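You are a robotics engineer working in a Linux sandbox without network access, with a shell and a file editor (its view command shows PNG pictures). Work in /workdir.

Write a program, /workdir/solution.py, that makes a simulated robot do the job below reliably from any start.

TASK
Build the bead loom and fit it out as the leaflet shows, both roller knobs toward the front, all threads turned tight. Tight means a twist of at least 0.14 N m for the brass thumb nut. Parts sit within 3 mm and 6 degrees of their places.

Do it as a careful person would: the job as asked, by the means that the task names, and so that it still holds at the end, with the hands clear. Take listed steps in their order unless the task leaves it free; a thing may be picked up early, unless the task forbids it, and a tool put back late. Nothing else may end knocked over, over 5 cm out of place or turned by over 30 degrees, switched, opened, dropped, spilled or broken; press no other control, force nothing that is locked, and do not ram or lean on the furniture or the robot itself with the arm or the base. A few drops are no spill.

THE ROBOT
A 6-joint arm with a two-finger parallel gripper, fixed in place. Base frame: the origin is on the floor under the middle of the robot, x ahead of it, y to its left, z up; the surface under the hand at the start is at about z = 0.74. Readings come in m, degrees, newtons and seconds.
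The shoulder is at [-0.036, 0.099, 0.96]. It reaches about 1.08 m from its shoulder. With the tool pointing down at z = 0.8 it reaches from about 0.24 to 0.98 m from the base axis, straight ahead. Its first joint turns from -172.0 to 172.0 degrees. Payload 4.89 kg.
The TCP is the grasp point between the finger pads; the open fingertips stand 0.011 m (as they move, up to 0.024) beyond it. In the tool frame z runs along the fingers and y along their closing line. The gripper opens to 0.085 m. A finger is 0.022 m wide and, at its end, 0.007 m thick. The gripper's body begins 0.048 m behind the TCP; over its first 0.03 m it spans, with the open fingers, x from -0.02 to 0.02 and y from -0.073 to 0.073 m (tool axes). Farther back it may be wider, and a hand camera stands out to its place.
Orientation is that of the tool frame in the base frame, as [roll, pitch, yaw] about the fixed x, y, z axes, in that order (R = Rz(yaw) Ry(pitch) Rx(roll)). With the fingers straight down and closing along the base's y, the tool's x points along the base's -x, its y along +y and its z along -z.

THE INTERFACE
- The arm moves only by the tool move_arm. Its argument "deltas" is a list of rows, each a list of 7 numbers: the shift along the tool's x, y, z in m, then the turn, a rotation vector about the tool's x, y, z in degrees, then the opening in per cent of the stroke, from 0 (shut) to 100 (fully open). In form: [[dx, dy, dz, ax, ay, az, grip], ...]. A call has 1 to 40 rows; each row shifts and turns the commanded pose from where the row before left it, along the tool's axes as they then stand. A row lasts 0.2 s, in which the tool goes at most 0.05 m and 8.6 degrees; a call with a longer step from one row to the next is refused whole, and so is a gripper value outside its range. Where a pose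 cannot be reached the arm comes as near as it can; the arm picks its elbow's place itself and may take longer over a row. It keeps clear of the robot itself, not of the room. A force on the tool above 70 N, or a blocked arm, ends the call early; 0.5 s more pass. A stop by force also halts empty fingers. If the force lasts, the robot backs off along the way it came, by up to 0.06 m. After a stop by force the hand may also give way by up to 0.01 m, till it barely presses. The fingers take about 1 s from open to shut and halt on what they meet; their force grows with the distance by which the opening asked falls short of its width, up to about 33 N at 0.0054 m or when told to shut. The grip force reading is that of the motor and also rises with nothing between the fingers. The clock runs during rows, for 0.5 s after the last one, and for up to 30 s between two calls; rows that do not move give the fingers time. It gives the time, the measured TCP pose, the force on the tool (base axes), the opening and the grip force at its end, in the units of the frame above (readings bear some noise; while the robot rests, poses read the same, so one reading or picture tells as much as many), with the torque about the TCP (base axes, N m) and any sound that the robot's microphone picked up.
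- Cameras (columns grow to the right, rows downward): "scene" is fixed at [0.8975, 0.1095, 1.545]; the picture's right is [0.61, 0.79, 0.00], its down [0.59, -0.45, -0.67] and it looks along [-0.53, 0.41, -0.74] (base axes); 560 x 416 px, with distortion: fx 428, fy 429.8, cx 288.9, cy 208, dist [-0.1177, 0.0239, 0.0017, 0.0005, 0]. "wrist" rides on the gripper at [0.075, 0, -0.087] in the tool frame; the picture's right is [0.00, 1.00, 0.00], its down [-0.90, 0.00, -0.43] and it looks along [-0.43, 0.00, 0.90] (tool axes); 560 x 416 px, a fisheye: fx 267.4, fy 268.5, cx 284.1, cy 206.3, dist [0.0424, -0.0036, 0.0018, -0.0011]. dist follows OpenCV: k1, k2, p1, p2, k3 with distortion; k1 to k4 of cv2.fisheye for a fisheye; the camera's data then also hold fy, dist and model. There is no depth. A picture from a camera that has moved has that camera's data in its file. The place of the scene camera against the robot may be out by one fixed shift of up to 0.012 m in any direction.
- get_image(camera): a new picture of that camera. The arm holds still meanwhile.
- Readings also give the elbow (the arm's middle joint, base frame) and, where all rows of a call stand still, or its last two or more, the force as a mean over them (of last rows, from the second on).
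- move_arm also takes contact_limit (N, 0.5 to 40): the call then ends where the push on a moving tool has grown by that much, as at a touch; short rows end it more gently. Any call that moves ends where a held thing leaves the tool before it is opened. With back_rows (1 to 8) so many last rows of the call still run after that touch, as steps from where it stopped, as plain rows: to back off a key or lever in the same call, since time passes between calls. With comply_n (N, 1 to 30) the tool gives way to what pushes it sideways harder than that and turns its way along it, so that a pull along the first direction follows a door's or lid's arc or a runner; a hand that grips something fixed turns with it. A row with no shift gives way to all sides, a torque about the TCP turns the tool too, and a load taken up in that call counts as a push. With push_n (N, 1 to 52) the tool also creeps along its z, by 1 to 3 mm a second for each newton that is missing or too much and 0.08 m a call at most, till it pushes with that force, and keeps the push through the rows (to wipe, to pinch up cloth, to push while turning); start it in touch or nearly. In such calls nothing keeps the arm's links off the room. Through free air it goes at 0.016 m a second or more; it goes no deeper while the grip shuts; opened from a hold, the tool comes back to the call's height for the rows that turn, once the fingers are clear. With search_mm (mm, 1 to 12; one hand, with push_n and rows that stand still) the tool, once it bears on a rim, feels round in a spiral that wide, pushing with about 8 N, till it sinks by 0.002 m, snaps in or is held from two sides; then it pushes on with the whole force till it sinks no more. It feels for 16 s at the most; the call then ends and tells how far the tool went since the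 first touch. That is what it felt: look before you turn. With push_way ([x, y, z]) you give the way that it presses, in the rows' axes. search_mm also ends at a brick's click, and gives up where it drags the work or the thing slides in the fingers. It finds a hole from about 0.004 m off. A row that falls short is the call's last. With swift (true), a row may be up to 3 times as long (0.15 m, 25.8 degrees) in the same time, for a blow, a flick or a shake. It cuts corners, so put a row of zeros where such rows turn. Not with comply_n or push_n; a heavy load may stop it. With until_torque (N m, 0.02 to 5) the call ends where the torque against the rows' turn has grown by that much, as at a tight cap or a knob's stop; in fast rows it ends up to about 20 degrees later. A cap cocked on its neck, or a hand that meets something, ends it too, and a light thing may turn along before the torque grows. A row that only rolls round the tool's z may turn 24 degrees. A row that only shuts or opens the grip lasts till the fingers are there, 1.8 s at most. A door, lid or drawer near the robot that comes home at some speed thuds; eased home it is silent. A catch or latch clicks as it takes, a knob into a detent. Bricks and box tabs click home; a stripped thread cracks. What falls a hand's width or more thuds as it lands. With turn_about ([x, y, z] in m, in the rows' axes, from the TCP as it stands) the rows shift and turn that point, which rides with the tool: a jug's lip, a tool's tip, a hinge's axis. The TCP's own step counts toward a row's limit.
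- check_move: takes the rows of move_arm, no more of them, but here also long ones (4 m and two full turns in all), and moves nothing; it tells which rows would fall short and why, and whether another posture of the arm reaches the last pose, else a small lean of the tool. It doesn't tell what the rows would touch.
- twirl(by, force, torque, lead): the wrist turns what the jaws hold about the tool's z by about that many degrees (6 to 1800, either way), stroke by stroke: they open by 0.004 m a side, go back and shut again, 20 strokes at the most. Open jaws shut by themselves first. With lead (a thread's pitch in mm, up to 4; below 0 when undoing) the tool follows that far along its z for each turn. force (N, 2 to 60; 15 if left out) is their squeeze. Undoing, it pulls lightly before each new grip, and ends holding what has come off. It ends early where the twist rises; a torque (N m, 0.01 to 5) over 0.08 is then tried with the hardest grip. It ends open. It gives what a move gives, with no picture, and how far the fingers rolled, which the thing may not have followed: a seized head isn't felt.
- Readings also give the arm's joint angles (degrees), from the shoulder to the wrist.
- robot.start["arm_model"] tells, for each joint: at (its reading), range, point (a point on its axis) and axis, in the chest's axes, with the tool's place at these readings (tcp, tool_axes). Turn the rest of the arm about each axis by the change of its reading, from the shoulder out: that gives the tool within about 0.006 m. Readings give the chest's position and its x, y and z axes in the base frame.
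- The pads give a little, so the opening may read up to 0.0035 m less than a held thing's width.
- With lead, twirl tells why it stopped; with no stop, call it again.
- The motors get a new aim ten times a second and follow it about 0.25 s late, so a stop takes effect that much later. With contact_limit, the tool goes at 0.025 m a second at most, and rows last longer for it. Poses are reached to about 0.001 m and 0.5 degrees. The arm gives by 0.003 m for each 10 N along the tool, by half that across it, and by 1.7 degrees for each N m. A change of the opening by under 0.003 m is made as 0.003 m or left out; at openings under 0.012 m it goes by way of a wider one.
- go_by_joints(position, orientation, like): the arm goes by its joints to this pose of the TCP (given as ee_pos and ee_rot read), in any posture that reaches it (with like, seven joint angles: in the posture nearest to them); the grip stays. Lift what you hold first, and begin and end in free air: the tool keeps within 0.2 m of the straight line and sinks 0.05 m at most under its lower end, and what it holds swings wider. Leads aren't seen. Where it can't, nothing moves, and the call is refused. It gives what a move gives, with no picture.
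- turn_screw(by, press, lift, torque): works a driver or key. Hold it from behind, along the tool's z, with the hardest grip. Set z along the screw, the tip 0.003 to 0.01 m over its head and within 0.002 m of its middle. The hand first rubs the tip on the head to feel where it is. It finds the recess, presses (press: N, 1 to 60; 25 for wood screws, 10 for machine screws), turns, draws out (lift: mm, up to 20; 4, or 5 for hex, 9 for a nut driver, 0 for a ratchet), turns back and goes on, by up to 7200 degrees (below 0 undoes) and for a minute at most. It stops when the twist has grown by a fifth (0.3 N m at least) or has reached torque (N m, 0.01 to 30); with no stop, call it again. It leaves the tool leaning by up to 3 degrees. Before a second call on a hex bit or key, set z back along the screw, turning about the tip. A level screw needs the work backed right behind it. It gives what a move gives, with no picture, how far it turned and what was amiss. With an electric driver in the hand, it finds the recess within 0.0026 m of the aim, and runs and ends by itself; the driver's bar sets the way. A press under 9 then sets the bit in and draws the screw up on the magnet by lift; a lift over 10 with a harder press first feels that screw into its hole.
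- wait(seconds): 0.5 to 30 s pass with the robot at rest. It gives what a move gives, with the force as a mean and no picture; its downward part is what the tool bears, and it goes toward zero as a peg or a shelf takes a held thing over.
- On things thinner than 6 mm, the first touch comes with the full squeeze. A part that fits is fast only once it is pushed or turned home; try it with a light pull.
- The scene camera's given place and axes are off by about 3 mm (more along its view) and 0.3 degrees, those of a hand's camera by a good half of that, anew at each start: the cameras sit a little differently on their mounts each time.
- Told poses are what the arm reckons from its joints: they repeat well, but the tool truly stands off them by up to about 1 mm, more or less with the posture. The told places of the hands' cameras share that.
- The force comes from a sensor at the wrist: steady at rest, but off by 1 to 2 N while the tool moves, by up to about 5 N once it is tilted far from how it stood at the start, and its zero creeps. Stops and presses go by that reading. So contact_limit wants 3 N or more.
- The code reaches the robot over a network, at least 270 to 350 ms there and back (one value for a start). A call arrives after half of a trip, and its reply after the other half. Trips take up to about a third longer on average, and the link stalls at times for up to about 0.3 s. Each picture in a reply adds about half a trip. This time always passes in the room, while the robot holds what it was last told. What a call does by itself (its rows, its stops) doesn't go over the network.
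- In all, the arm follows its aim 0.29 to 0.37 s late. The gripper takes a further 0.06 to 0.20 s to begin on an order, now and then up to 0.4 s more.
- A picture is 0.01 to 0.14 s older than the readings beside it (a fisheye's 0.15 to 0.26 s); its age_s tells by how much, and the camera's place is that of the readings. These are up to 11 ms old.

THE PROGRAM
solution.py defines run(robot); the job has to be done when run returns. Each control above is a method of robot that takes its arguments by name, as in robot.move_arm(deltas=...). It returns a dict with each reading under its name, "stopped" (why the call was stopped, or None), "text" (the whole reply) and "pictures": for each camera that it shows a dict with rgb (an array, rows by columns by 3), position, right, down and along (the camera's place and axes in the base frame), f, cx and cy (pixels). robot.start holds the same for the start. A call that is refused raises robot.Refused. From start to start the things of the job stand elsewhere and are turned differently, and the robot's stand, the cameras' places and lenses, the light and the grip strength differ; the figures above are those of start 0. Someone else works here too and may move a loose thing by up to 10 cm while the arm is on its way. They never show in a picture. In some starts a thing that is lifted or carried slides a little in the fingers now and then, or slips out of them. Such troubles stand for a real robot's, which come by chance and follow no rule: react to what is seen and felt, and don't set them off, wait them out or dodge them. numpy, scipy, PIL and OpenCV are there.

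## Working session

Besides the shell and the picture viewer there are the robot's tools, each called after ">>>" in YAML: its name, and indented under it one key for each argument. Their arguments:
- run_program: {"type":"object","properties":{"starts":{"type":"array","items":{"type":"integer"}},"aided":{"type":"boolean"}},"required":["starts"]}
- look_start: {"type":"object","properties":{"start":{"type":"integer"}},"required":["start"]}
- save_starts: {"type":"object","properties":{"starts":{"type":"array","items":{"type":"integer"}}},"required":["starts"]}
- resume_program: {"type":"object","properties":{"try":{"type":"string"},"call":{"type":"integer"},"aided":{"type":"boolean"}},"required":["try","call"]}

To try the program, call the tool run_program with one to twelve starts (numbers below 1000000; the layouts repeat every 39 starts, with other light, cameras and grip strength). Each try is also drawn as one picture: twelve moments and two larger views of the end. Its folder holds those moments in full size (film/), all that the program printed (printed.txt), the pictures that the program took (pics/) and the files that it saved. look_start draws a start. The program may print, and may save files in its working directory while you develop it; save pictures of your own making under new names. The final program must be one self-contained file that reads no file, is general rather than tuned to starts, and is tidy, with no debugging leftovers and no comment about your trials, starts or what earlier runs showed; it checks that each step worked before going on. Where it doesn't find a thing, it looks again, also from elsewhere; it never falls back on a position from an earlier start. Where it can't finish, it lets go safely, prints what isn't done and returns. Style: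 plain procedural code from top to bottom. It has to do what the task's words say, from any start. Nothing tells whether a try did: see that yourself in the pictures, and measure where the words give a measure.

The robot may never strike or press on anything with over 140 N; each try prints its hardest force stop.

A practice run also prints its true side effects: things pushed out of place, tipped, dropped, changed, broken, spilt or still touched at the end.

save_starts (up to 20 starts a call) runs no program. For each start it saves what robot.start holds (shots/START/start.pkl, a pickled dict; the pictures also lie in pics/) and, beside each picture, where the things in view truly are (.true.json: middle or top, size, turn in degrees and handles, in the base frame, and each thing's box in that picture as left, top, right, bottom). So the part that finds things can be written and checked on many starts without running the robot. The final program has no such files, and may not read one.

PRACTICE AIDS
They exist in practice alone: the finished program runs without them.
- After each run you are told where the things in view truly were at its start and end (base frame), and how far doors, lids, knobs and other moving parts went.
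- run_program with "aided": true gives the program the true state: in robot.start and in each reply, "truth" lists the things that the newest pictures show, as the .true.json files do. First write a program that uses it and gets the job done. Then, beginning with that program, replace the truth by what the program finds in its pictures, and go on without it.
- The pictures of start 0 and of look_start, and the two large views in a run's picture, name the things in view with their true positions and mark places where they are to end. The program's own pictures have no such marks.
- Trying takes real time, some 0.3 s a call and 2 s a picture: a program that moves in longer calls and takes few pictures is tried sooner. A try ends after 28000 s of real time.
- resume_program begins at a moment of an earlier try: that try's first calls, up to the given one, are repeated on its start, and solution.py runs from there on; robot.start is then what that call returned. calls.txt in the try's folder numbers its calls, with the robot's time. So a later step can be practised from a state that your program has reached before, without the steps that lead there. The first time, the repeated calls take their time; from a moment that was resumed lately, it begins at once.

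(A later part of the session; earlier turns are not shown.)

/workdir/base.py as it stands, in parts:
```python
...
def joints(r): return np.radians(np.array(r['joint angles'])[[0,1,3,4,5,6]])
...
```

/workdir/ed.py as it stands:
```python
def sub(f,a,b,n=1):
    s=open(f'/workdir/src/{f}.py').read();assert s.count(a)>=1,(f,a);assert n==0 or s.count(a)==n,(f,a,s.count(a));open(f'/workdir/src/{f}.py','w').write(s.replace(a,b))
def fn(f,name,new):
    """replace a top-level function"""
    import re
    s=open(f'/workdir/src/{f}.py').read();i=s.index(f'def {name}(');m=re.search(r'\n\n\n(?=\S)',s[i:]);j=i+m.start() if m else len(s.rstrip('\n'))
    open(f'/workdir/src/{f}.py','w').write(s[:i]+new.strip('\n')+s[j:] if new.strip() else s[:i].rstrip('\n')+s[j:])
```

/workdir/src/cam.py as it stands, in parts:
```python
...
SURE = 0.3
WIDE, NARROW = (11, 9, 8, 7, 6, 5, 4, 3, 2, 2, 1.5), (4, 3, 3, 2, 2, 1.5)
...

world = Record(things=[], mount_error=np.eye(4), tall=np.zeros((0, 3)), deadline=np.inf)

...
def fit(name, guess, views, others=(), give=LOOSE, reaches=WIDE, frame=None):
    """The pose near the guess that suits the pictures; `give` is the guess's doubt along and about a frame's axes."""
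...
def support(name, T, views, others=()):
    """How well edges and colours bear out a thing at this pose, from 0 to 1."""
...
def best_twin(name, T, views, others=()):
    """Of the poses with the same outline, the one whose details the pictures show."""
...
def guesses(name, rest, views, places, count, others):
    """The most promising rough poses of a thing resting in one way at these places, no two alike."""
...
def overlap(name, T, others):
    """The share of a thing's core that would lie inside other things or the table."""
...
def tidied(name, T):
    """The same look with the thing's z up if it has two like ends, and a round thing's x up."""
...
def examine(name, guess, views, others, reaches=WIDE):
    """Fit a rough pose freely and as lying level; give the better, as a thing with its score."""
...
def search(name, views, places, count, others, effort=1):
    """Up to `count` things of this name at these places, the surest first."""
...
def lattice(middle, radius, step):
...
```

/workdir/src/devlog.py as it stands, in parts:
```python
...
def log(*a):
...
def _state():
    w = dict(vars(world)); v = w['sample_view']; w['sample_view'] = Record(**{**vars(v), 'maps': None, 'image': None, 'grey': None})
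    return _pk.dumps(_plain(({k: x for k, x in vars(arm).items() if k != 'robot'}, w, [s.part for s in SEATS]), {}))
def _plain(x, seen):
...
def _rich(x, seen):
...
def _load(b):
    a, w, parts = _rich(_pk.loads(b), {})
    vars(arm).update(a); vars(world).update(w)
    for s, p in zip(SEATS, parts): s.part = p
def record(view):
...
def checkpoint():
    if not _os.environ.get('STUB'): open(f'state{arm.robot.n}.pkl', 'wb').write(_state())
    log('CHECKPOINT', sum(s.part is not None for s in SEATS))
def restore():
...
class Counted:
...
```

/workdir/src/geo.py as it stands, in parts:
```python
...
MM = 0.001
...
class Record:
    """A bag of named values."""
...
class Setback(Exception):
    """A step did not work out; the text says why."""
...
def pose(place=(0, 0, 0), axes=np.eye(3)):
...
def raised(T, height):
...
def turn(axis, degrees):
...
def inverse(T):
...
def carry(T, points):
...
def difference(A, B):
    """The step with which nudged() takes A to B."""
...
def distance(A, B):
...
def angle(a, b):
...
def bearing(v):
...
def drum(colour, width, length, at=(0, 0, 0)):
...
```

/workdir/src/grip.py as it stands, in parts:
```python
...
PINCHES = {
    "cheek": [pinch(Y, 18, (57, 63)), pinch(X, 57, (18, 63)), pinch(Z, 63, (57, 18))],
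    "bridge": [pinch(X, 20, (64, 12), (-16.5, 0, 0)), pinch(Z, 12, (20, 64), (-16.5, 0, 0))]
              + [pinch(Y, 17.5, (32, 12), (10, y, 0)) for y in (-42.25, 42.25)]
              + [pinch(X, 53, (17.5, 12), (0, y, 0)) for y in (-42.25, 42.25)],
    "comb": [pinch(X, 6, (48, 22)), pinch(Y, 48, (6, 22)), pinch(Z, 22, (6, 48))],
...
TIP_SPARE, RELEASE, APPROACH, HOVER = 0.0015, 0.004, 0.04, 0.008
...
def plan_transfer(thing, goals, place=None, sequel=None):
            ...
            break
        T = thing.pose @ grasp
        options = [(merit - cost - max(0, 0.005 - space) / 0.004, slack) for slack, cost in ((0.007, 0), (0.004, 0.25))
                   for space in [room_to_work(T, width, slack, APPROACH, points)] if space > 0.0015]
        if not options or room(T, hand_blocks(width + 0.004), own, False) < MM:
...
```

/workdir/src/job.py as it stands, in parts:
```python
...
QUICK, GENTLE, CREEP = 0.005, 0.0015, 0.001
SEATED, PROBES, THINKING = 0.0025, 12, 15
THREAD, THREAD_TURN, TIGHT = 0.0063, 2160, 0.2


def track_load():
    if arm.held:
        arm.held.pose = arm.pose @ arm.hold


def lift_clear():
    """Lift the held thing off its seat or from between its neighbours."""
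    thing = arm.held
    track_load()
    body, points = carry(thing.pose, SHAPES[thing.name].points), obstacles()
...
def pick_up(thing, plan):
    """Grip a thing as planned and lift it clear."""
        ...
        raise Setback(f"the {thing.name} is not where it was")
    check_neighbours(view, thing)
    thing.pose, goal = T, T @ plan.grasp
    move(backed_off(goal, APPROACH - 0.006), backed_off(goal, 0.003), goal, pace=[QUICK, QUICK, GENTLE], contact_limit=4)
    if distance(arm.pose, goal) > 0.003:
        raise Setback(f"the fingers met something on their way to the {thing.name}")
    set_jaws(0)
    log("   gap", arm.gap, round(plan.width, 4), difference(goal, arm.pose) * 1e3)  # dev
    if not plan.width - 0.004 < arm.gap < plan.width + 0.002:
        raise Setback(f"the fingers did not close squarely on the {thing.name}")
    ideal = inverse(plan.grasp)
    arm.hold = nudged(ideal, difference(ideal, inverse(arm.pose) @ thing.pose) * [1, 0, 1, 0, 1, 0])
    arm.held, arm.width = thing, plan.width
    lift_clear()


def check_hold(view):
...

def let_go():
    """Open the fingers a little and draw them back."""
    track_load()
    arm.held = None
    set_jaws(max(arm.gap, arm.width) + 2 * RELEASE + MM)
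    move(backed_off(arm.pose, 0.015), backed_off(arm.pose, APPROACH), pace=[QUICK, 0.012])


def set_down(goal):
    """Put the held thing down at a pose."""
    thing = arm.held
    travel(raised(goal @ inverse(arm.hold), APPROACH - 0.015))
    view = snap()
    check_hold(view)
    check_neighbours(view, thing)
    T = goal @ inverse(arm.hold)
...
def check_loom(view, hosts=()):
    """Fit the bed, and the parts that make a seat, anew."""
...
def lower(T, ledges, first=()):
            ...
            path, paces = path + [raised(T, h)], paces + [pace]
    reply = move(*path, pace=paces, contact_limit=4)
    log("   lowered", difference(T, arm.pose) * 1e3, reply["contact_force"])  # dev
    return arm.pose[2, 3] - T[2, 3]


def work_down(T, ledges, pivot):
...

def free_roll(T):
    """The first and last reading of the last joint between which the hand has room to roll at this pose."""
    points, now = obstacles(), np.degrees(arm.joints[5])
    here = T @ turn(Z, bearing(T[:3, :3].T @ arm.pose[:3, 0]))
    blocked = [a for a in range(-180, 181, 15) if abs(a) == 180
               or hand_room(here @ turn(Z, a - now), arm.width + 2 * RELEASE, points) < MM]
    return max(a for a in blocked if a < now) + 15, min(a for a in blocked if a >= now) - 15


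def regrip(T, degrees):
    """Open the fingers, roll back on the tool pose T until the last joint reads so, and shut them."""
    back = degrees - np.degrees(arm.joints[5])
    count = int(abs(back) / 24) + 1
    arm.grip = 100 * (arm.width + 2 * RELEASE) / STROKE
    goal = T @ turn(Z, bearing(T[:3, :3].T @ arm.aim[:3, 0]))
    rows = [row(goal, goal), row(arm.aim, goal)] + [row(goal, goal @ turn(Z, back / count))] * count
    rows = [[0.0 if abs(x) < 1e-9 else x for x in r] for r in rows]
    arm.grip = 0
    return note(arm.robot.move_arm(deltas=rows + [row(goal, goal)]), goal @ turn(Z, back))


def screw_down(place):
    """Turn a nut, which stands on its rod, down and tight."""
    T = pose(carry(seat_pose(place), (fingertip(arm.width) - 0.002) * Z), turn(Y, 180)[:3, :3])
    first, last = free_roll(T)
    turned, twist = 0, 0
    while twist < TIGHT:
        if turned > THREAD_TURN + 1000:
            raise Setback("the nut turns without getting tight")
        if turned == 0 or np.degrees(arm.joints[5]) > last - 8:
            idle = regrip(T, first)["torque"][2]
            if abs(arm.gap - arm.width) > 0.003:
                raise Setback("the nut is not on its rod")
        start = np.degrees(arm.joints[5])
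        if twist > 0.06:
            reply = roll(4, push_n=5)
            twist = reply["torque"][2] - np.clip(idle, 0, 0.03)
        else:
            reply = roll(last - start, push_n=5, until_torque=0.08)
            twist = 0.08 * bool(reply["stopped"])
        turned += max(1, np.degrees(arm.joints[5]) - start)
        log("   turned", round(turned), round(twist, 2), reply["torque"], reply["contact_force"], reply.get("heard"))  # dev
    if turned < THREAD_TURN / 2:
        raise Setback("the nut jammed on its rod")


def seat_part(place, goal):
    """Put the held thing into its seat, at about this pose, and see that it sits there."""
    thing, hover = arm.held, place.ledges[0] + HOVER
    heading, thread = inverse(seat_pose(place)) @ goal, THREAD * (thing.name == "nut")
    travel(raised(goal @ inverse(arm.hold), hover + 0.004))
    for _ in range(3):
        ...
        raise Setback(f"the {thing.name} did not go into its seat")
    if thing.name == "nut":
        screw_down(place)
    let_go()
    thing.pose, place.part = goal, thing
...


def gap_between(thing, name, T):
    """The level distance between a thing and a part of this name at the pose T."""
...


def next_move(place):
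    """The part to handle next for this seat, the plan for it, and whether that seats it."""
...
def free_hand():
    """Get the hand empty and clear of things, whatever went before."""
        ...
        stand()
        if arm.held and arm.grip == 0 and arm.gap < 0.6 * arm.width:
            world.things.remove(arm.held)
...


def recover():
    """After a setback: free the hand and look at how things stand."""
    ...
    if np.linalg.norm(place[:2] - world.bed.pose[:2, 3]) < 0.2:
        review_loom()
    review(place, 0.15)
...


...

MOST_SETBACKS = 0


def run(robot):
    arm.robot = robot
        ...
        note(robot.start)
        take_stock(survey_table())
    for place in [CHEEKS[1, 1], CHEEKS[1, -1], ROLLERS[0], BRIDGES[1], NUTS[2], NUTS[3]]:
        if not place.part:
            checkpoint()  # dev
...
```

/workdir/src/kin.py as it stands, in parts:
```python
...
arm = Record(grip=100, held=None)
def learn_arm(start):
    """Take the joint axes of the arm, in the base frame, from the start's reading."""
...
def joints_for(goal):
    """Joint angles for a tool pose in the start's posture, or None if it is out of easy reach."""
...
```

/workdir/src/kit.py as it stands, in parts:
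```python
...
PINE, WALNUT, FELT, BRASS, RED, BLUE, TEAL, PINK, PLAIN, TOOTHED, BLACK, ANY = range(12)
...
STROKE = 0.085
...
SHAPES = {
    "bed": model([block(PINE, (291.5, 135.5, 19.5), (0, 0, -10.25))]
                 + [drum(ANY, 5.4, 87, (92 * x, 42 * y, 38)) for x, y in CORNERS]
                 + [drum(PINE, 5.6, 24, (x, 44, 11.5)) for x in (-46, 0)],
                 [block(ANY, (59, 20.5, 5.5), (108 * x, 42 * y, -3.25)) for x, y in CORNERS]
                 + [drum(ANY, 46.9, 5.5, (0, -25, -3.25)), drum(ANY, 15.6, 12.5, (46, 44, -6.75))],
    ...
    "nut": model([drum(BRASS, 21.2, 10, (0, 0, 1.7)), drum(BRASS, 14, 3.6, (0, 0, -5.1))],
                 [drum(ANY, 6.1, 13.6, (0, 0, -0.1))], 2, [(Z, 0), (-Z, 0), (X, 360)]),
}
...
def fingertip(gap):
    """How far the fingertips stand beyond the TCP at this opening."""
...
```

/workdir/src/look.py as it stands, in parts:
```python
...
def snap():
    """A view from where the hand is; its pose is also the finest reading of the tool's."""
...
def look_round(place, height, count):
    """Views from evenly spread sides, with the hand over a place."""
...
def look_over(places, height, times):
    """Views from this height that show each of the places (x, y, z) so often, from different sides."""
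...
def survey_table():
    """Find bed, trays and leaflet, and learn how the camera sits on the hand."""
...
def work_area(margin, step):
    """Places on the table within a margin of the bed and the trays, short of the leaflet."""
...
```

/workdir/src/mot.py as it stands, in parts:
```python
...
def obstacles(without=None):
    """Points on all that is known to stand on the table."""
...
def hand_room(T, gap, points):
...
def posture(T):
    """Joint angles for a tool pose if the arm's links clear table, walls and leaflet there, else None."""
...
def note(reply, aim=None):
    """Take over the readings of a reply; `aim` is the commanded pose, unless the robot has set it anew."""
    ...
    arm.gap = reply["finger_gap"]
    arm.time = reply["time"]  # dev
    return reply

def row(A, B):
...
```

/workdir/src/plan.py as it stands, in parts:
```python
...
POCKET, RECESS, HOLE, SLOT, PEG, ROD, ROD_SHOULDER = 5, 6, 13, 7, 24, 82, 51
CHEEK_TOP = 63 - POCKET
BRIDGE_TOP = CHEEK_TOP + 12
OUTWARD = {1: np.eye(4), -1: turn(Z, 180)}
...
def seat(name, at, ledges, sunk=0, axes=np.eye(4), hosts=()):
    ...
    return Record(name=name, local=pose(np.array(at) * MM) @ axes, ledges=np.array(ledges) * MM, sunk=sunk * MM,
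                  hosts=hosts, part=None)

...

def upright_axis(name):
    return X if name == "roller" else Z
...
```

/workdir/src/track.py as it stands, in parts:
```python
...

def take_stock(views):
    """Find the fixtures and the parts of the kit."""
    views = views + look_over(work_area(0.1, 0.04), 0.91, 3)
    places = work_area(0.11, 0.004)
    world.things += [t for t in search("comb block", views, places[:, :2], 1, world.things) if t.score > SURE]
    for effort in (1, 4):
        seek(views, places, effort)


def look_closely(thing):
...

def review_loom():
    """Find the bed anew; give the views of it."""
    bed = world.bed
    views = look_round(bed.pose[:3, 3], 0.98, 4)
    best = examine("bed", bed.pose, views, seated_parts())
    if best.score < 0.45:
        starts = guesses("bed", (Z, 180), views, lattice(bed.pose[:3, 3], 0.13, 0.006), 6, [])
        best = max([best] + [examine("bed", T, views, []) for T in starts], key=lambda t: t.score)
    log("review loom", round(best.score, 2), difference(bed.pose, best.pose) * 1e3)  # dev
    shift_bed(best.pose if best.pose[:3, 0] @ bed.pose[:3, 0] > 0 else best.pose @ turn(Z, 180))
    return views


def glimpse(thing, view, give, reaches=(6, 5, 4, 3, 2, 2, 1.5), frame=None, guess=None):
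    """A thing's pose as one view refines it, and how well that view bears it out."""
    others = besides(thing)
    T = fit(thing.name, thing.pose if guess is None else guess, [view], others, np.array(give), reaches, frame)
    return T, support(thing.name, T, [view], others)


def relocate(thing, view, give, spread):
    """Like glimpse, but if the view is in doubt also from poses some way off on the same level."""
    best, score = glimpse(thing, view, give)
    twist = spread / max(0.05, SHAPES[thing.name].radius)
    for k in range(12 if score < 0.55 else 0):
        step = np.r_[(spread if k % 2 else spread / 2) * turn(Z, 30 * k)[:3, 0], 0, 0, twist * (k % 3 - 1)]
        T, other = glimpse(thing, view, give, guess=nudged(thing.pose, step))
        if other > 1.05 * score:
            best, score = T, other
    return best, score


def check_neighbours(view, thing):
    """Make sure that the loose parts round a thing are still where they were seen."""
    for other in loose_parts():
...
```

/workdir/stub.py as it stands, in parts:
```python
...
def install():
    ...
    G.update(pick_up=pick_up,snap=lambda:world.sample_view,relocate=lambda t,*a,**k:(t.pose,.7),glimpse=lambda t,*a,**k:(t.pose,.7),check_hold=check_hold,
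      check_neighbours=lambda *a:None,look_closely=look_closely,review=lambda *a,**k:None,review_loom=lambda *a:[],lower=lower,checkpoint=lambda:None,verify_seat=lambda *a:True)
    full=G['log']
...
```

```bash
cd /workdir; cat > p9.py <<'EOF'
from ed import *
import re
# --- sight
sub('kit',"[drum(ANY, 6.1, 13.6, (0, 0, -0.1))], 2, [(Z, 0), (-Z, 0), (X, 360)]),","[drum(ANY, 6.1, 13.6, (0, 0, -0.1))], 2, [(Z, 0), (-Z, 0), (X, 360)], [X]),")
sub('cam',"deadline=np.inf)","deadline=np.inf, failed_grips=[])")
# --- planning
sub('grip','''        T = thing.pose @ grasp
        options''','''        T = thing.pose @ grasp
        merit -= 1.5 * sum(distance(T, P) < 0.01 and abs(T[:3, 1] @ P[:3, 1]) > 0.95 for P in world.failed_grips)
        options''')
sub('plan','''hosts=hosts, part=None)''','''hosts=hosts, part=None, done=False)''')
sub('plan','''def upright_axis(name):''','''def sits(place, T, tolerance):
    """Whether a part at this pose is in its seat; a nut may stand anywhere on its thread."""
    error = inverse(world.bed.pose @ place.local) @ T
    if place.name == "nut" and not place.done:
        error[2, 3] -= np.clip(error[2, 3], 0, THREAD)
    heading = {"cheek": error[:3, 0], "bridge": error[:3, 0], "comb": np.abs(error[:3, 0])}.get(place.name, X)
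    return np.linalg.norm(error[:3, 3]) < tolerance and max(angle(error[:3, 2], Z), angle(heading, X)) < 5.5


def upright_axis(name):''')
sub('plan',"CHEEK_TOP = 63 - POCKET\n","THREAD, THREAD_TURN, TIGHT = 0.0063, 2160, 0.2\nCHEEK_TOP = 63 - POCKET\n")
sub('job',"\nTHREAD, THREAD_TURN, TIGHT = 0.0063, 2160, 0.2","")
sub('job',"SEATED, PROBES, THINKING = 0.0025, 12, 15","SEATED, PROBES, THINKING, MOST_SETBACKS = 0.0025, 12, 15, 6")
sub('job',"MOST_SETBACKS = 0\n\n\n","")
# --- tracking
fn('track','take_stock','''
def take_stock(views):
    """Find the fixtures and the parts of the kit."""
    views += look_over(work_area(0.1, 0.04), 0.91, 3)
    places = work_area(0.11, 0.004)
    world.things += [t for t in search("comb block", views, places[:, :2], 1, world.things) if t.score > SURE]
    for effort in (1, 4):
        seek(views, places, effort)
''')
fn('track','review_loom','''
def review_loom():
    """Find the bed anew; give the views of it."""
    bed = world.bed
    views = look_round(bed.pose[:3, 3], 0.96, 5)
    best = examine("bed", bed.pose, views, seated_parts())
    if best.score < 0.45:
        starts = guesses("bed", (Z, 180), views, lattice(bed.pose[:3, 3], 0.13, 0.006), 6, [])
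        best = max([best] + [examine("bed", T, views, []) for T in starts], key=lambda t: t.score)
    log("review loom", round(best.score, 2), difference(bed.pose, best.pose) * 1e3)  # dev
    shift_bed(best.pose if best.pose[:3, 0] @ bed.pose[:3, 0] > 0 else best.pose @ turn(Z, 180))
    return views


def inspect_seat(place, views):
    """The part that the views show in this seat or caught above it, with its score."""
    others, goal, tried = besides(place.part), seat_pose(place), []
    for height in [0, *place.ledges, THREAD]:
        T = fit(place.name, raised(goal, height), views, others, np.array([0.003] * 3 + [0.05] * 3))
        T = fit(place.name, best_twin(place.name, T, views, others), views, others, reaches=(3, 2, 1.5))
        score = support(place.name, T, views, others) * max(0, 1 - 4 * overlap(place.name, T, others))
        tried.append(Record(name=place.name, pose=tidied(place.name, T), score=score, studied=True, doubted=False))
    log("   seat", place.name, np.round([t.score for t in tried], 2), difference(goal, max(tried, key=lambda t: t.score).pose) * 1e3)  # dev
    return max(tried, key=lambda t: t.score * (1.1 if sits(place, t.pose, 0.003) else 1))


def review_seat(place, views):
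    """See whether a seat's part has gone in, is caught above it, or is not there."""
    found = inspect_seat(place, views)
    world.things, place.part = besides(place.part), None
    if found.score > SURE and place.name in missing():
        world.things.append(found)
        place.part = found if sits(place, found.pose, 0.003) else None
''')
# --- handling
fn('job','track_load','''
def track_load():
    """Bring the held thing's pose up to date."""
    arm.held.pose = arm.pose @ arm.hold


def load_lost():
    return arm.held and arm.grip == 0 and arm.gap < 0.6 * arm.width
''')
sub('job','''    check_neighbours(view, thing)
    thing.pose, goal = T, T @ plan.grasp
''','''    thing.pose, goal = T, T @ plan.grasp
    twins = [glimpse(thing, view, [0.001] * 3 + [0.01] * 3, NARROW, guess=T @ twin)[1] for twin in SHAPES[thing.name].twins]
    log("   twins", np.round(twins, 2)) if len(twins) > 1 else None  # dev
    if max(twins) > 1.1 * twins[0] and not thing.studied:
        raise Setback(f"the {thing.name} seems to lie another way round")
    check_neighbours(view, thing)
    thing.studied = False
    world.failed_grips.append(goal)
''')
sub('job','''    arm.held, arm.width = thing, plan.width
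    lift_clear()
''','''    arm.held, arm.width = thing, plan.width
    lift_clear()
    world.failed_grips.pop()
''')
sub('job','''    log("   lowered", difference(T, arm.pose) * 1e3, reply["contact_force"])  # dev
''','''    log("   lowered", difference(T, arm.pose) * 1e3, reply["contact_force"])  # dev
    if load_lost():
        raise Setback(f"the {arm.held.name} has slipped out of the fingers")
''')
sub('job',"    reply = move(*path, pace=paces, contact_limit=4)\n","    move(*path, pace=paces, contact_limit=4)\n")
sub('job','difference(T, arm.pose) * 1e3, reply["contact_force"])  # dev\n    if load_lost','difference(T, arm.pose) * 1e3, arm.reply["contact_force"])  # dev\n    if load_lost')
sub('mot','    arm.time = reply["time"]  # dev\n','    arm.time, arm.reply = reply["time"], {k: v for k, v in reply.items() if k != "pictures"}  # dev\n    log("   HEARD", reply["heard"]) if reply.get("heard") else None  # dev\n')
sub('job','''        if arm.held and arm.grip == 0 and arm.gap < 0.6 * arm.width:''','''        if load_lost():''')
fn('job','regrip','''
def regrip(T, degrees):
    """Open the fingers, roll back about the tool pose T until the last joint reads so, and shut them."""
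    back = degrees - np.degrees(arm.joints[5])
    count = int(abs(back) / 24) + 1
    here = T @ turn(Z, bearing(T[:3, :3].T @ arm.aim[:3, 0]))
    arm.grip = 100 * (arm.width + 2 * RELEASE) / STROKE
    rows = [roll_row(0), row(arm.aim, here)] + [roll_row(back / count)] * count
    arm.grip = 0
    return note(arm.robot.move_arm(deltas=rows + [roll_row(0)]), here @ turn(Z, back))
''')
fn('job','roll','''
def roll_row(degrees):
    return [0.0] * 5 + [float(degrees), float(arm.grip)]


def roll(degrees, **options):
    """Turn the tool about its own z, with a light push."""
    count = int(abs(degrees) / 24) + 1
    return note(arm.robot.move_arm(deltas=[roll_row(degrees / count)] * count, push_n=5, **options))
''')
fn('job','free_roll','''
def free_roll(T):
    """The first and last reading of the last joint between which the hand has room to roll at the pose T."""
    points, now = obstacles(), np.degrees(joints_for(T)[5])
    free = [a for a in range(-165, 166, 15) if posture(T @ turn(Z, a - now)) is not None
            and hand_room(T @ turn(Z, a - now), arm.width + 2 * RELEASE, points) > MM]
    runs = np.split(free, np.flatnonzero(np.diff(free) > 15) + 1)
    longest = max(runs, key=len)
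    if len(longest) < 3:
        raise Setback("the hand has no room to turn the nut")
    return longest[0], longest[-1]
''')
fn('job','screw_down','''
def screw_down(place):
    """Turn a nut, which stands on its rod, down stroke by stroke until it is tight."""
    arm.width = PINCHES["nut"][0][1]
    T = pose(carry(seat_pose(place), (fingertip(arm.width) - 0.002) * Z), turn(Y, 180)[:3, :3])
    first, last = free_roll(T)
    T = T @ turn(Z, np.clip(np.degrees(arm.joints[5]), first, last) - np.degrees(joints_for(T)[5]))
    arm.grip = 100 * (arm.width + 2 * RELEASE) / STROKE
    travel(raised(T, APPROACH - 0.005))
    move(raised(T, 0.022), raised(T, 0.01), T, pace=[QUICK, 0.003, QUICK], contact_limit=4)
    if distance(arm.pose, T) > 0.003:
        raise Setback("the fingers met something on their way to the nut")
    turned, twist = 0, 0
    while twist < TIGHT:
        if turned > THREAD_TURN + 1000:
            raise Setback("the nut turns without getting tight")
        if turned == 0 or np.degrees(arm.joints[5]) > last - 8:
            idle = np.clip(regrip(T, first)["torque"][2], 0, 0.03)
            if abs(arm.gap - arm.width) > 0.003:
                raise Setback("the nut is not on its rod")
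        start = np.degrees(arm.joints[5])
        if twist > 0.06:
            twist = roll(4)["torque"][2] - idle
        else:
            twist = 0.08 * bool(roll(last - start, until_torque=0.08)["stopped"])
        turned += max(4, np.degrees(arm.joints[5]) - start)
        log("   turned", round(turned), round(twist, 2), arm.reply["torque"], arm.reply["contact_force"])  # dev
    let_go()
    place.done, place.part.pose = True, seat_pose(place)
''')
sub('job','''    track_load()
    arm.held = None
    set_jaws(max''','''    arm.held = None
    set_jaws(max''')
s=open('src/job.py').read()
i=s.index('    if thing.name == "nut":\n        screw_down(place)\n');j=s.index('def gap_between')
s=s[:i]+'''    let_go()
    thing.pose, place.part = raised(goal, thread), thing


def confirm(place):
    """See that a part sits in its seat, now that the fingers are off it."""
    view, thing = snap(), place.part
    check_loom(view)
    T, score = glimpse(thing, view, [0.0007, 0.0007, 0.003, 0.03, 0.03, 0.03])
    log("seated", thing.name, round(score, 2), difference(thing.pose, T) * 1e3)  # dev
    if score < 0.25 or not sits(place, T, 0.0035):
        raise Setback(f"the {thing.name} does not seem to sit right")


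'''+s[j:]
i=s.index('def recover')
s=s[:i]+'''def recover(place, effort):
    """After a setback at a seat: free the hand and look at how things stand."""
    spot = arm.pose[:3, 3]
    free_hand()
    if place.part or effort > 1 or np.linalg.norm(spot[:2] - world.bed.pose[:2, 3]) < 0.2:
        review_seat(place, review_loom())
        place.done &= bool(place.part)
    if not place.part:
        review(spot, 0.15)
    if missing():
        review(spot, 2, 0.11 + 0.02 * effort, 2 + effort // 2)


def advance(place, wary):
    """Take the next step toward having this seat filled."""
    if not place.part:
        if not loose_parts(place.name):
            raise Setback(f"a {place.name} was not found")
        thing, plan, seats = next_move(place)
        log("PLAN", seats, thing.name, thing.pose[:3, 3], round(plan.merit, 2), round(plan.width, 4), plan.grasp[:3, 3] * 1e3, "lean", round(angle((thing.pose @ plan.grasp)[:3, 2], -Z)), round(angle((plan.goal @ plan.grasp)[:3, 2], -Z)), plan.goal[:3, 3])  # dev
        if not thing.studied and (wary or not seats or thing.name == "comb"):
            return look_closely(thing)
        pick_up(thing, plan)
        if not seats:
            return set_down(plan.goal)
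        seat_part(place, plan.goal)
        confirm(place)
    if place.name == "nut" and not NO_SCREW:
        screw_down(place)
        confirm(place)
    place.done = True


def fill(place):
    """Bring a part to this seat, trying anew after each setback."""
    setbacks = recovered = 0
    for _ in range(40):
        try:
            if recovered < setbacks:
                recovered = setbacks
                recover(place, setbacks)
            if not place.done:
                advance(place, setbacks > 0)
            if place.done:
                return
        except (Setback, arm.robot.Refused) as setback:
            print("Setback:", setback)
            log("SETBACK", setback)  # dev
            setbacks += 1
            if setbacks > MOST_SETBACKS:
                break
    raise Setback(f"the {place.name} could not be put in place")


def check_work():
    """Look the loom over; take note of the seats whose parts are gone."""
    views = review_loom()
    for place in SEATS:
        found = inspect_seat(place, views)
        log("FINAL", place.name, round(found.score, 2), sits(place, found.pose, 0.003))  # dev


NO_SCREW = False


def run(robot):
    arm.robot = robot
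    arm.robot = Counted(robot)  # dev
    try:
        if not restore():  # dev
            learn_arm(robot.start)
            note(robot.start)
            take_stock(survey_table())
            if missing():
                review(world.bed.pose[:3, 3], 2, 0.14, 4)
        for place in SEATS:
            if not place.done:
                checkpoint()  # dev
                fill(place)
        checkpoint()  # dev
        check_work()
    except (Setback, robot.Refused) as setback:
        print("Stopping:", setback)
        log("STOP", setback)  # dev
        free_hand()
    undone = [place.name for place in SEATS if not place.done]
    print("Not done: " + ", ".join(undone) if undone else "The loom is built.")
'''
open('src/job.py','w').write(s)
sub('devlog',"[s.part for s in SEATS]), {}))","[s.part for s in SEATS], [s.done for s in SEATS]), {}))")
sub('devlog',"""    a, w, parts = _rich(_pk.loads(b), {})
    vars(arm).update(a); vars(world).update(w)
    for s, p in zip(SEATS, parts): s.part = p""","""    a, w, parts, *done = _rich(_pk.loads(b), {})
    vars(arm).update(a); vars(world).update(w)
    for s, p, d in zip(SEATS, parts, done[0] if done else parts): s.part, s.done = p, bool(d)""")
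sub('devlog',"log('CHECKPOINT', sum(s.part is not None for s in SEATS))","log('CHECKPOINT', sum(s.done for s in SEATS), 'rss', __import__('resource').getrusage(0).ru_maxrss // 1024, 'cpu', round(_tm.process_time()))")
EOF
python3 p9.py; sed -i 's/if not place.part:$/if not place.done:/' stub.py; sed -i "s/review_loom=lambda \*a:\[\]/review_loom=lambda *a:[],review_seat=lambda *a:None/" stub.py; V=1 python3 stub.py so/014_start19_13.pkl 'SEATS[13:14]+SEATS[16:]' | cut -c1-150 | grep -v turned; python3 stub.py runs/011_start4 | tail -3 | cut -c1-150
```

```text
[ 381.1     0 #0 p0] PLAN True nut [ 0.8558 -0.1032  0.7554] 3.1 0.022 [-0.      0.     20.8364] lean 3 0 [0.57   0.0994 0.8371]
[   3.5     0 #0 p0] pick nut 0.7 [0. 0. 0. 0. 0. 0.]
[   3.5     0 #0 p0]    twins [0.7 0.7]
[   7.6     0 #0 p0]    gap 0.022 0.022 [-0.  0.  0. -0.  0. -0.]
[  12.6     0 #0 p0] loom 0.7 [0. 0. 0. 0. 0. 0.]
[  18.4     0 #0 p0] loom 0.7 [0. 0. 0. 0. 0. 0.]
[  18.4     0 #0 p0] seated nut 0.7 [0. 0. 0. 0. 0. 0.]
[  80.2     1 #0 p0] loom 0.7 [0. 0. 0. 0. 0. 0.]
[  80.2     1 #0 p0] seated nut 0.7 [0. 0. 0. 0. 0. 0.]
[  80.2     1 #0 p0] PLAN True comb [ 0.924  -0.2071  0.7591] 4.95 0.006 [-0.      0.     24.0456] lean 0 0 [ 0.7295 -0.0015  0.834 ]
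[  80.2     1 #0 p0] PLAN True comb [ 0.924  -0.2071  0.7591] 4.95 0.006 [-0.      0.     24.0456] lean 0 0 [ 0.7295 -0.0015  0.834 ]
[  84.3     1 #0 p0] pick comb 0.7 [0. 0. 0. 0. 0. 0.]
[  88.4     1 #0 p0]    gap 0.006 0.006 [-0.  0.  0.  0. -0. -0.]
[  94.9     1 #0 p0] loom 0.7 [0. 0. 0. 0. 0. 0.]
[  94.9     1 #0 p0]    host 0.7 [-0.  0. -0. -0. -0. -0.]
[ 100.9     1 #0 p0] loom 0.7 [0. 0. 0. 0. 0. 0.]
[ 100.9     1 #0 p0] seated comb 0.7 [0. 0. 0. 0. 0. 0.]
[ 100.9     1 #0 p0] PLAN True comb [ 0.8413 -0.2264  0.7616] 4.85 0.006 [-0.      0.     24.0456] lean 2 0 [0.5998 0.129  0.8341]
[ 100.9     2 #0 p0] PLAN True comb [ 0.8413 -0.2264  0.7616] 4.85 0.006 [-0.      0.     24.0456] lean 2 0 [0.5998 0.129  0.8341]
[ 103.7     2 #0 p0] pick comb 0.7 [0. 0. 0. 0. 0. 0.]
[ 107.8     2 #0 p0]    gap 0.006 0.006 [-0.  0.  0.  0.  0. -0.]
[ 113.5     2 #0 p0] loom 0.7 [0. 0. 0. 0. 0. 0.]
[ 113.5     2 #0 p0]    host 0.7 [ 0.  0. -0. -0.  0. -0.]
[ 119.5     2 #0 p0] loom 0.7 [0. 0. 0. 0. 0. 0.]
[ 119.5     2 #0 p0] seated comb 0.7 [0. 0. 0. 0. 0. 0.]
RESULT ok so/014_start19_13.pkl 120 s 46 calls 2 cpu
[ 755.5    18 #0 p0] PLAN False comb [0.4511 0.2836 0.743 ] 0.27 0.048 [21.3395 -0.     12.3204] lean 30 60 [0.4511 0.2836 0.751 ]
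[ 782.7    18 #0 p0] PLAN True comb [0.4511 0.2836 0.751 ] 5.03 0.006 [-0.      0.     24.5456] lean 0 0 [0.3413 0.4849 0.8341]
RESULT ok runs/011_start4 811 s 292 calls 19 cpu
```

>>> run_program:
  starts: [40,41,42,43,45,47,48]

```text
start 40: the program ran to its end; ended at 1703 s after 624 calls; force stops 0; side effects: none; picture: runs/020_start40/film.png
truly, at the start (base frame, m): bead loom bed middle [0.339, 0.46, 0.791], turned 115.0 degrees; loom cheek middle [0.033, 0.49, 0.779], turned -180.0 degrees; loom cheek middle [0.179, 0.495, 0.779], turned -113.0 degrees; loom cheek middle [0.096, 0.487, 0.779], turned 63.0 degrees; loom cheek middle [0.17, 0.571, 0.779], turned -69.0 degrees; warp roller middle [0.59, 0.385, 0.76], turned 0.0 degrees; loom bridge middle [-0.036, 0.396, 0.753], turned 120.0 degrees; warp comb middle [0.565, 0.478, 0.759], turned -130.0 degrees; warp roller middle [0.647, 0.385, 0.76], turned 0.0 degrees; loom bridge middle [0.112, 0.352, 0.754], turned 7.0 degrees; warp comb middle [0.827, 0.49, 0.751], turned -4.0 degrees; red thread spool middle [0.522, 0.356, 0.753], turned 85.0 degrees; blue thread spool middle [0.637, 0.56, 0.766], turned -170.0 degrees; yellow needle case middle [0.683, 0.545, 0.778], turned 0.0 degrees; seed bead tin middle [0.741, 0.545, 0.761], turned 0.0 degrees; brass thumb nut middle [0.747, 0.437, 0.755], turned 35.0 degrees
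truly, at the end (base frame, m): bead loom bed middle [0.338, 0.459, 0.791], turned 115.0 degrees; loom cheek middle [0.421, 0.378, 0.786], turned -65.0 degrees; loom cheek middle [0.255, 0.54, 0.786], turned 114.0 degrees; loom cheek middle [0.331, 0.574, 0.786], turned 114.0 degrees; loom cheek middle [0.344, 0.343, 0.786], turned -65.0 degrees; warp roller middle [0.294, 0.571, 0.806], turned 114.0 degrees; loom bridge middle [0.293, 0.557, 0.824], turned 114.0 degrees; warp comb middle [0.376, 0.375, 0.834], turned 114.0 degrees; warp roller middle [0.395, 0.353, 0.806], turned 115.0 degrees; loom bridge middle [0.383, 0.36, 0.824], turned -66.0 degrees; warp comb middle [0.3, 0.542, 0.834], turned 114.0 degrees; red thread spool middle [0.316, 0.399, 0.778], turned 145.0 degrees; blue thread spool middle [0.298, 0.44, 0.778], turned -2.0 degrees; yellow needle case middle [0.279, 0.482, 0.777], turned -2.0 degrees; seed bead tin middle [0.361, 0.469, 0.767], turned 177.0 degrees; brass thumb nut middle [0.261, 0.525, 0.843], turned 40.0 degrees
Setback: the red spool is not where it was
Setback: the nut met something on its way down
Setback: the nut met something on its way down
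Setback: the nut met something on its way down
Setback: the nut met something on its way down
Setback: the nut met something on its way down
Setback: the nut met something on its way down
Setback: the comb is not where it was
The loom is built.

start 41: the program ran to its end; ended at 1210 s after 498 calls; force stops 0; side effects: bl nut0 is still touched; picture: runs/020_start41/film.png
truly, at the start (base frame, m): bead loom bed middle [0.415, 0.426, 0.791], turned 6.0 degrees; loom cheek middle [0.132, 0.566, 0.749], turned 169.0 degrees; loom cheek middle [0.03, 0.52, 0.779], turned -24.0 degrees; loom cheek middle [0.165, 0.369, 0.779], turned 160.0 degrees; loom cheek middle [0.081, 0.377, 0.779], turned 72.0 degrees; warp roller middle [0.647, 0.332, 0.76], turned -1.0 degrees; loom bridge middle [0.026, 0.283, 0.754], turned -43.0 degrees; warp comb middle [0.663, 0.487, 0.759], turned 3.0 degrees; warp roller middle [0.704, 0.33, 0.76], turned -1.0 degrees; loom bridge middle [0.183, 0.266, 0.754], turned 18.0 degrees; warp comb middle [0.822, 0.389, 0.759], turned -65.0 degrees; red thread spool middle [0.624, 0.493, 0.766], turned -5.0 degrees; blue thread spool middle [0.693, 0.491, 0.766], turned -2.0 degrees; yellow needle case middle [0.744, 0.489, 0.778], turned -2.0 degrees; seed bead tin middle [0.817, 0.445, 0.761], turned 173.0 degrees; brass thumb nut middle [0.756, 0.262, 0.755], turned 79.0 degrees
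truly, at the end (base frame, m): bead loom bed middle [0.415, 0.427, 0.791], turned 6.0 degrees; loom cheek middle [0.526, 0.396, 0.786], turned 6.0 degrees; loom cheek middle [0.518, 0.48, 0.786], turned 6.0 degrees; loom cheek middle [0.303, 0.457, 0.786], turned -174.0 degrees; loom cheek middle [0.311, 0.374, 0.786], turned -174.0 degrees; warp roller middle [0.536, 0.432, 0.806], turned 6.0 degrees; loom bridge middle [0.523, 0.438, 0.824], turned 6.0 degrees; warp comb middle [0.664, 0.487, 0.759], turned 3.0 degrees; warp roller middle [0.295, 0.407, 0.806], turned 6.0 degrees; loom bridge middle [0.306, 0.416, 0.824], turned -174.0 degrees; warp comb middle [0.823, 0.389, 0.759], turned -65.0 degrees; red thread spool middle [0.364, 0.466, 0.778], turned 26.0 degrees; blue thread spool middle [0.41, 0.471, 0.778], turned 125.0 degrees; yellow needle case middle [0.456, 0.476, 0.777], turned 50.0 degrees; seed bead tin middle [0.418, 0.402, 0.767], turned 151.0 degrees; brass thumb nut middle [0.319, 0.459, 0.837], turned -167.0 degrees
Setback: the bridge has slid in the fingers
Setback: the nut did not go into its seat

start 42: the program ran to its end; ended at 2003 s after 841 calls; force stops 0; side effects: bl bridge0 is still touched; picture: runs/020_start42/film.png
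truly, at the start (base frame, m): bead loom bed middle [0.357, 0.597, 0.791], turned -180.0 degrees; loom cheek middle [0.136, 0.672, 0.779], turned 123.0 degrees; loom cheek middle [-0.001, 0.651, 0.779], turned 144.0 degrees; loom cheek middle [0.107, 0.61, 0.779], turned -178.0 degrees; loom cheek middle [0.174, 0.562, 0.779], turned 80.0 degrees; warp roller middle [0.591, 0.485, 0.76], turned 0.0 degrees; loom bridge middle [0.0, 0.437, 0.754], turned 104.0 degrees; warp comb middle [0.557, 0.597, 0.759], turned -90.0 degrees; warp roller middle [0.648, 0.485, 0.76], turned 0.0 degrees; loom bridge middle [0.196, 0.413, 0.753], turned -114.0 degrees; warp comb middle [0.754, 0.545, 0.759], turned -103.0 degrees; red thread spool middle [0.646, 0.595, 0.766], turned -69.0 degrees; blue thread spool middle [0.644, 0.666, 0.766], turned 104.0 degrees; yellow needle case middle [0.683, 0.645, 0.778], turned 0.0 degrees; seed bead tin middle [0.734, 0.686, 0.758], turned 146.0 degrees; brass thumb nut middle [0.536, 0.454, 0.751], turned 90.0 degrees
truly, at the end (base frame, m): bead loom bed middle [0.358, 0.598, 0.791], turned -180.0 degrees; loom cheek middle [0.467, 0.64, 0.786], turned 0.0 degrees; loom cheek middle [0.467, 0.556, 0.786], turned 0.0 degrees; loom cheek middle [0.25, 0.639, 0.786], turned -179.0 degrees; loom cheek middle [0.25, 0.555, 0.786], turned -180.0 degrees; warp roller middle [0.237, 0.604, 0.806], turned -180.0 degrees; loom bridge middle [0.25, 0.598, 0.847], turned -179.0 degrees; warp comb middle [0.558, 0.597, 0.759], turned -90.0 degrees; warp roller middle [0.479, 0.606, 0.806], turned -180.0 degrees; loom bridge middle [0.196, 0.413, 0.753], turned -114.0 degrees; warp comb middle [0.755, 0.545, 0.759], turned -103.0 degrees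; red thread spool middle [0.405, 0.554, 0.778], turned 126.0 degrees; blue thread spool middle [0.359, 0.554, 0.778], turned -88.0 degrees; yellow needle case middle [0.313, 0.554, 0.777], turned -178.0 degrees; seed bead tin middle [0.358, 0.622, 0.767], turned 54.0 degrees; brass thumb nut middle [0.536, 0.454, 0.751], turned 90.0 degrees
Setback: the blue spool did not go into its seat
Setback: the bridge did not go into its seat
Setback: the bridge did not go into its seat
Setback: the bridge did not go into its seat
Setback: the bridge did not go into its seat
Setback: the bridge did not go into its seat

start 43: the program ran to its end; ended at 1049 s after 420 calls; force stops 0; side effects: bl nut1 is still touched; bl bridge0 is still touched; picture: runs/020_start43/film.png
truly, at the start (base frame, m): bead loom bed middle [0.426, 0.452, 0.791], turned -21.0 degrees; loom cheek middle [-0.012, 0.441, 0.749], turned -102.0 degrees; loom cheek middle [-0.022, 0.518, 0.752], turned 96.0 degrees; loom cheek middle [0.096, 0.447, 0.779], turned -37.0 degrees; loom cheek middle [0.165, 0.523, 0.779], turned 99.0 degrees; warp roller middle [0.64, 0.335, 0.76], turned 0.0 degrees; loom bridge middle [0.094, 0.285, 0.754], turned 38.0 degrees; warp comb middle [0.755, 0.335, 0.761], turned 0.0 degrees; warp roller middle [0.697, 0.335, 0.76], turned 0.0 degrees; loom bridge middle [0.187, 0.337, 0.754], turned 0.0 degrees; warp comb middle [0.842, 0.314, 0.743], turned 168.0 degrees; red thread spool middle [0.629, 0.517, 0.766], turned -18.0 degrees; blue thread spool middle [0.804, 0.391, 0.766], turned -99.0 degrees; yellow needle case middle [0.733, 0.495, 0.778], turned 0.0 degrees; seed bead tin middle [0.798, 0.504, 0.761], turned 81.0 degrees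; brass thumb nut middle [0.749, 0.256, 0.749], turned 98.0 degrees
truly, at the end (base frame, m): bead loom bed middle [0.425, 0.453, 0.791], turned -21.0 degrees; loom cheek middle [0.51, 0.375, 0.786], turned -21.0 degrees; loom cheek middle [0.54, 0.453, 0.786], turned -21.0 degrees; loom cheek middle [0.308, 0.452, 0.786], turned 159.0 degrees; loom cheek middle [0.339, 0.531, 0.786], turned 159.0 degrees; warp roller middle [0.535, 0.402, 0.806], turned -21.0 degrees; loom bridge middle [0.323, 0.492, 0.824], turned 159.0 degrees; warp comb middle [0.754, 0.335, 0.761], turned 0.0 degrees; warp roller middle [0.308, 0.489, 0.806], turned -21.0 degrees; loom bridge middle [0.526, 0.414, 0.824], turned -21.0 degrees; warp comb middle [0.842, 0.314, 0.743], turned 168.0 degrees; red thread spool middle [0.398, 0.511, 0.778], turned -50.0 degrees; blue thread spool middle [0.44, 0.494, 0.778], turned 156.0 degrees; yellow needle case middle [0.484, 0.477, 0.777], turned -47.0 degrees; seed bead tin middle [0.415, 0.429, 0.767], turned -33.0 degrees; brass thumb nut middle [0.748, 0.256, 0.749], turned 100.0 degrees
Setback: the blue spool is not where it was

start 45: the program ran to its end; ended at 969 s after 415 calls; force stops 0; side effects: bl nut3 is still touched; bl bridge1 is still touched; picture: runs/020_start45/film.png
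truly, at the start (base frame, m): bead loom bed middle [0.403, 0.464, 0.791], turned -80.0 degrees; loom cheek middle [-0.011, 0.493, 0.779], turned -163.0 degrees; loom cheek middle [0.011, 0.412, 0.779], turned -72.0 degrees; loom cheek middle [0.188, 0.469, 0.779], turned 16.0 degrees; loom cheek middle [0.175, 0.531, 0.779], turned -172.0 degrees; warp roller middle [0.609, 0.366, 0.76], turned 6.0 degrees; loom bridge middle [0.091, 0.36, 0.754], turned -167.0 degrees; warp comb middle [0.723, 0.378, 0.761], turned 6.0 degrees; warp roller middle [0.665, 0.372, 0.76], turned 6.0 degrees; loom bridge middle [0.158, 0.384, 0.754], turned 8.0 degrees; warp comb middle [0.73, 0.314, 0.759], turned 34.0 degrees; red thread spool middle [0.582, 0.524, 0.766], turned 6.0 degrees; blue thread spool middle [0.63, 0.588, 0.753], turned 8.0 degrees; yellow needle case middle [0.684, 0.534, 0.778], turned 6.0 degrees; seed bead tin middle [0.762, 0.484, 0.761], turned 116.0 degrees; brass thumb nut middle [0.547, 0.435, 0.751], turned 92.0 degrees
truly, at the end (base frame, m): bead loom bed middle [0.403, 0.466, 0.791], turned -80.0 degrees; loom cheek middle [0.425, 0.58, 0.786], turned 100.0 degrees; loom cheek middle [0.382, 0.352, 0.786], turned -80.0 degrees; loom cheek middle [0.343, 0.564, 0.786], turned 100.0 degrees; loom cheek middle [0.464, 0.366, 0.786], turned -80.0 degrees; warp roller middle [0.375, 0.583, 0.806], turned -80.0 degrees; loom bridge middle [0.423, 0.359, 0.824], turned -79.0 degrees; warp comb middle [0.724, 0.378, 0.761], turned 6.0 degrees; warp roller middle [0.418, 0.345, 0.806], turned -80.0 degrees; loom bridge middle [0.384, 0.573, 0.824], turned 100.0 degrees; warp comb middle [0.732, 0.314, 0.759], turned 34.0 degrees; red thread spool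 middle [0.439, 0.519, 0.778], turned -91.0 degrees; blue thread spool middle [0.447, 0.474, 0.778], turned 79.0 degrees; yellow needle case middle [0.455, 0.428, 0.777], turned -77.0 degrees; seed bead tin middle [0.379, 0.461, 0.767], turned -21.0 degrees; brass thumb nut middle [0.547, 0.435, 0.751], turned 92.0 degrees
Setback: the blue spool is not where it was

start 47: the program ran to its end; ended at 748 s after 311 calls; force stops 0; side effects: none; picture: runs/020_start47/film.png
truly, at the start (base frame, m): bead loom bed middle [0.425, 0.465, 0.791], turned 0.0 degrees; loom cheek middle [-0.025, 0.433, 0.771], turned -103.0 degrees; loom cheek middle [0.069, 0.511, 0.779], turned -118.0 degrees; loom cheek middle [0.186, 0.451, 0.779], turned -179.0 degrees; loom cheek middle [0.165, 0.607, 0.749], turned 30.0 degrees; warp roller middle [0.641, 0.385, 0.76], turned 0.0 degrees; loom bridge middle [0.063, 0.382, 0.754], turned -54.0 degrees; warp comb middle [0.758, 0.297, 0.748], turned -90.0 degrees; warp roller middle [0.698, 0.385, 0.76], turned 0.0 degrees; loom bridge middle [0.195, 0.348, 0.754], turned 153.0 degrees; warp comb middle [0.842, 0.404, 0.747], turned -165.0 degrees; red thread spool middle [0.588, 0.523, 0.762], turned -84.0 degrees; blue thread spool middle [0.685, 0.567, 0.766], turned 67.0 degrees; yellow needle case middle [0.733, 0.545, 0.778], turned 0.0 degrees; seed bead tin middle [0.812, 0.563, 0.761], turned -65.0 degrees; brass thumb nut middle [0.747, 0.434, 0.755], turned -115.0 degrees
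truly, at the end (base frame, m): bead loom bed middle [0.425, 0.465, 0.791], turned 0.0 degrees; loom cheek middle [0.317, 0.423, 0.786], turned 180.0 degrees; loom cheek middle [0.533, 0.507, 0.786], turned 0.0 degrees; loom cheek middle [0.317, 0.507, 0.786], turned 180.0 degrees; loom cheek middle [0.165, 0.607, 0.749], turned 30.0 degrees; warp roller middle [0.641, 0.385, 0.76], turned 0.0 degrees; loom bridge middle [0.063, 0.382, 0.754], turned -54.0 degrees; warp comb middle [0.758, 0.297, 0.747], turned -90.0 degrees; warp roller middle [0.698, 0.385, 0.76], turned 0.0 degrees; loom bridge middle [0.195, 0.348, 0.754], turned 153.0 degrees; warp comb middle [0.842, 0.404, 0.747], turned -165.0 degrees; red thread spool middle [0.38, 0.509, 0.778], turned -78.0 degrees; blue thread spool middle [0.425, 0.509, 0.778], turned 86.0 degrees; yellow needle case middle [0.472, 0.509, 0.777], turned -43.0 degrees; seed bead tin middle [0.425, 0.44, 0.767], turned 7.0 degrees; brass thumb nut middle [0.747, 0.434, 0.755], turned -115.0 degrees
Setback: there is no free way for the arm
Setback: there is no free way for the arm
Setback: there is no free way for the arm
Setback: there is no free way for the arm
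Setback: there is no free way for the arm
Setback: there is no free way for the arm
Setback: there is no free way for the arm
Stopping: the cheek could not be put in place
Not done: cheek, roller, roller, bridge, bridge, nut, nut, nut, nut, comb, comb

start 48: the program ran to its end; ended at 1256 s after 477 calls; force stops 0; side effects: none; picture: runs/020_start48/film.png
truly, at the start (base frame, m): bead loom bed middle [0.325, 0.615, 0.791], turned 0.0 degrees; loom cheek middle [0.074, 0.712, 0.779], turned -38.0 degrees; loom cheek middle [-0.074, 0.695, 0.779], turned -23.0 degrees; loom cheek middle [0.055, 0.635, 0.779], turned 142.0 degrees; loom cheek middle [0.145, 0.715, 0.779], turned -7.0 degrees; warp roller middle [0.527, 0.53, 0.76], turned -2.0 degrees; loom bridge middle [-0.038, 0.561, 0.754], turned 149.0 degrees; warp comb middle [0.669, 0.589, 0.759], turned 6.0 degrees; warp roller middle [0.584, 0.527, 0.76], turned -2.0 degrees; loom bridge middle [0.154, 0.47, 0.753], turned 23.0 degrees; warp comb middle [0.725, 0.469, 0.743], turned -177.0 degrees; red thread spool middle [0.576, 0.621, 0.766], turned 164.0 degrees; blue thread spool middle [0.624, 0.622, 0.766], turned 23.0 degrees; yellow needle case middle [0.625, 0.686, 0.778], turned -2.0 degrees; seed bead tin middle [0.559, 0.725, 0.759], turned 125.0 degrees; brass thumb nut middle [0.503, 0.729, 0.749], turned -116.0 degrees
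truly, at the end (base frame, m): bead loom bed middle [0.323, 0.613, 0.791], turned 0.0 degrees; loom cheek middle [0.431, 0.571, 0.786], turned 0.0 degrees; loom cheek middle [0.431, 0.655, 0.786], turned 0.0 degrees; loom cheek middle [0.215, 0.571, 0.786], turned -180.0 degrees; loom cheek middle [0.215, 0.655, 0.786], turned -180.0 degrees; warp roller middle [0.444, 0.606, 0.806], turned 0.0 degrees; loom bridge middle [0.432, 0.613, 0.824], turned 0.0 degrees; warp comb middle [0.415, 0.613, 0.834], turned 0.0 degrees; warp roller middle [0.202, 0.605, 0.806], turned 0.0 degrees; loom bridge middle [0.215, 0.612, 0.824], turned 180.0 degrees; warp comb middle [0.232, 0.612, 0.834], turned 0.0 degrees; red thread spool middle [0.277, 0.656, 0.778], turned -167.0 degrees; blue thread spool middle [0.323, 0.656, 0.778], turned 48.0 degrees; yellow needle case middle [0.369, 0.657, 0.777], turned 35.0 degrees; seed bead tin middle [0.323, 0.588, 0.767], turned -146.0 degrees; brass thumb nut middle [0.415, 0.571, 0.837], turned -21.0 degrees
Setback: the arm did not arrive (stopped in row 27: the held thing left the tool; the commanded pose is now the measured one)
Setback: the arm did not arrive (stopped in row 8: the held thing left the tool; the commanded pose is now the measured one)
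The loom is built.
```

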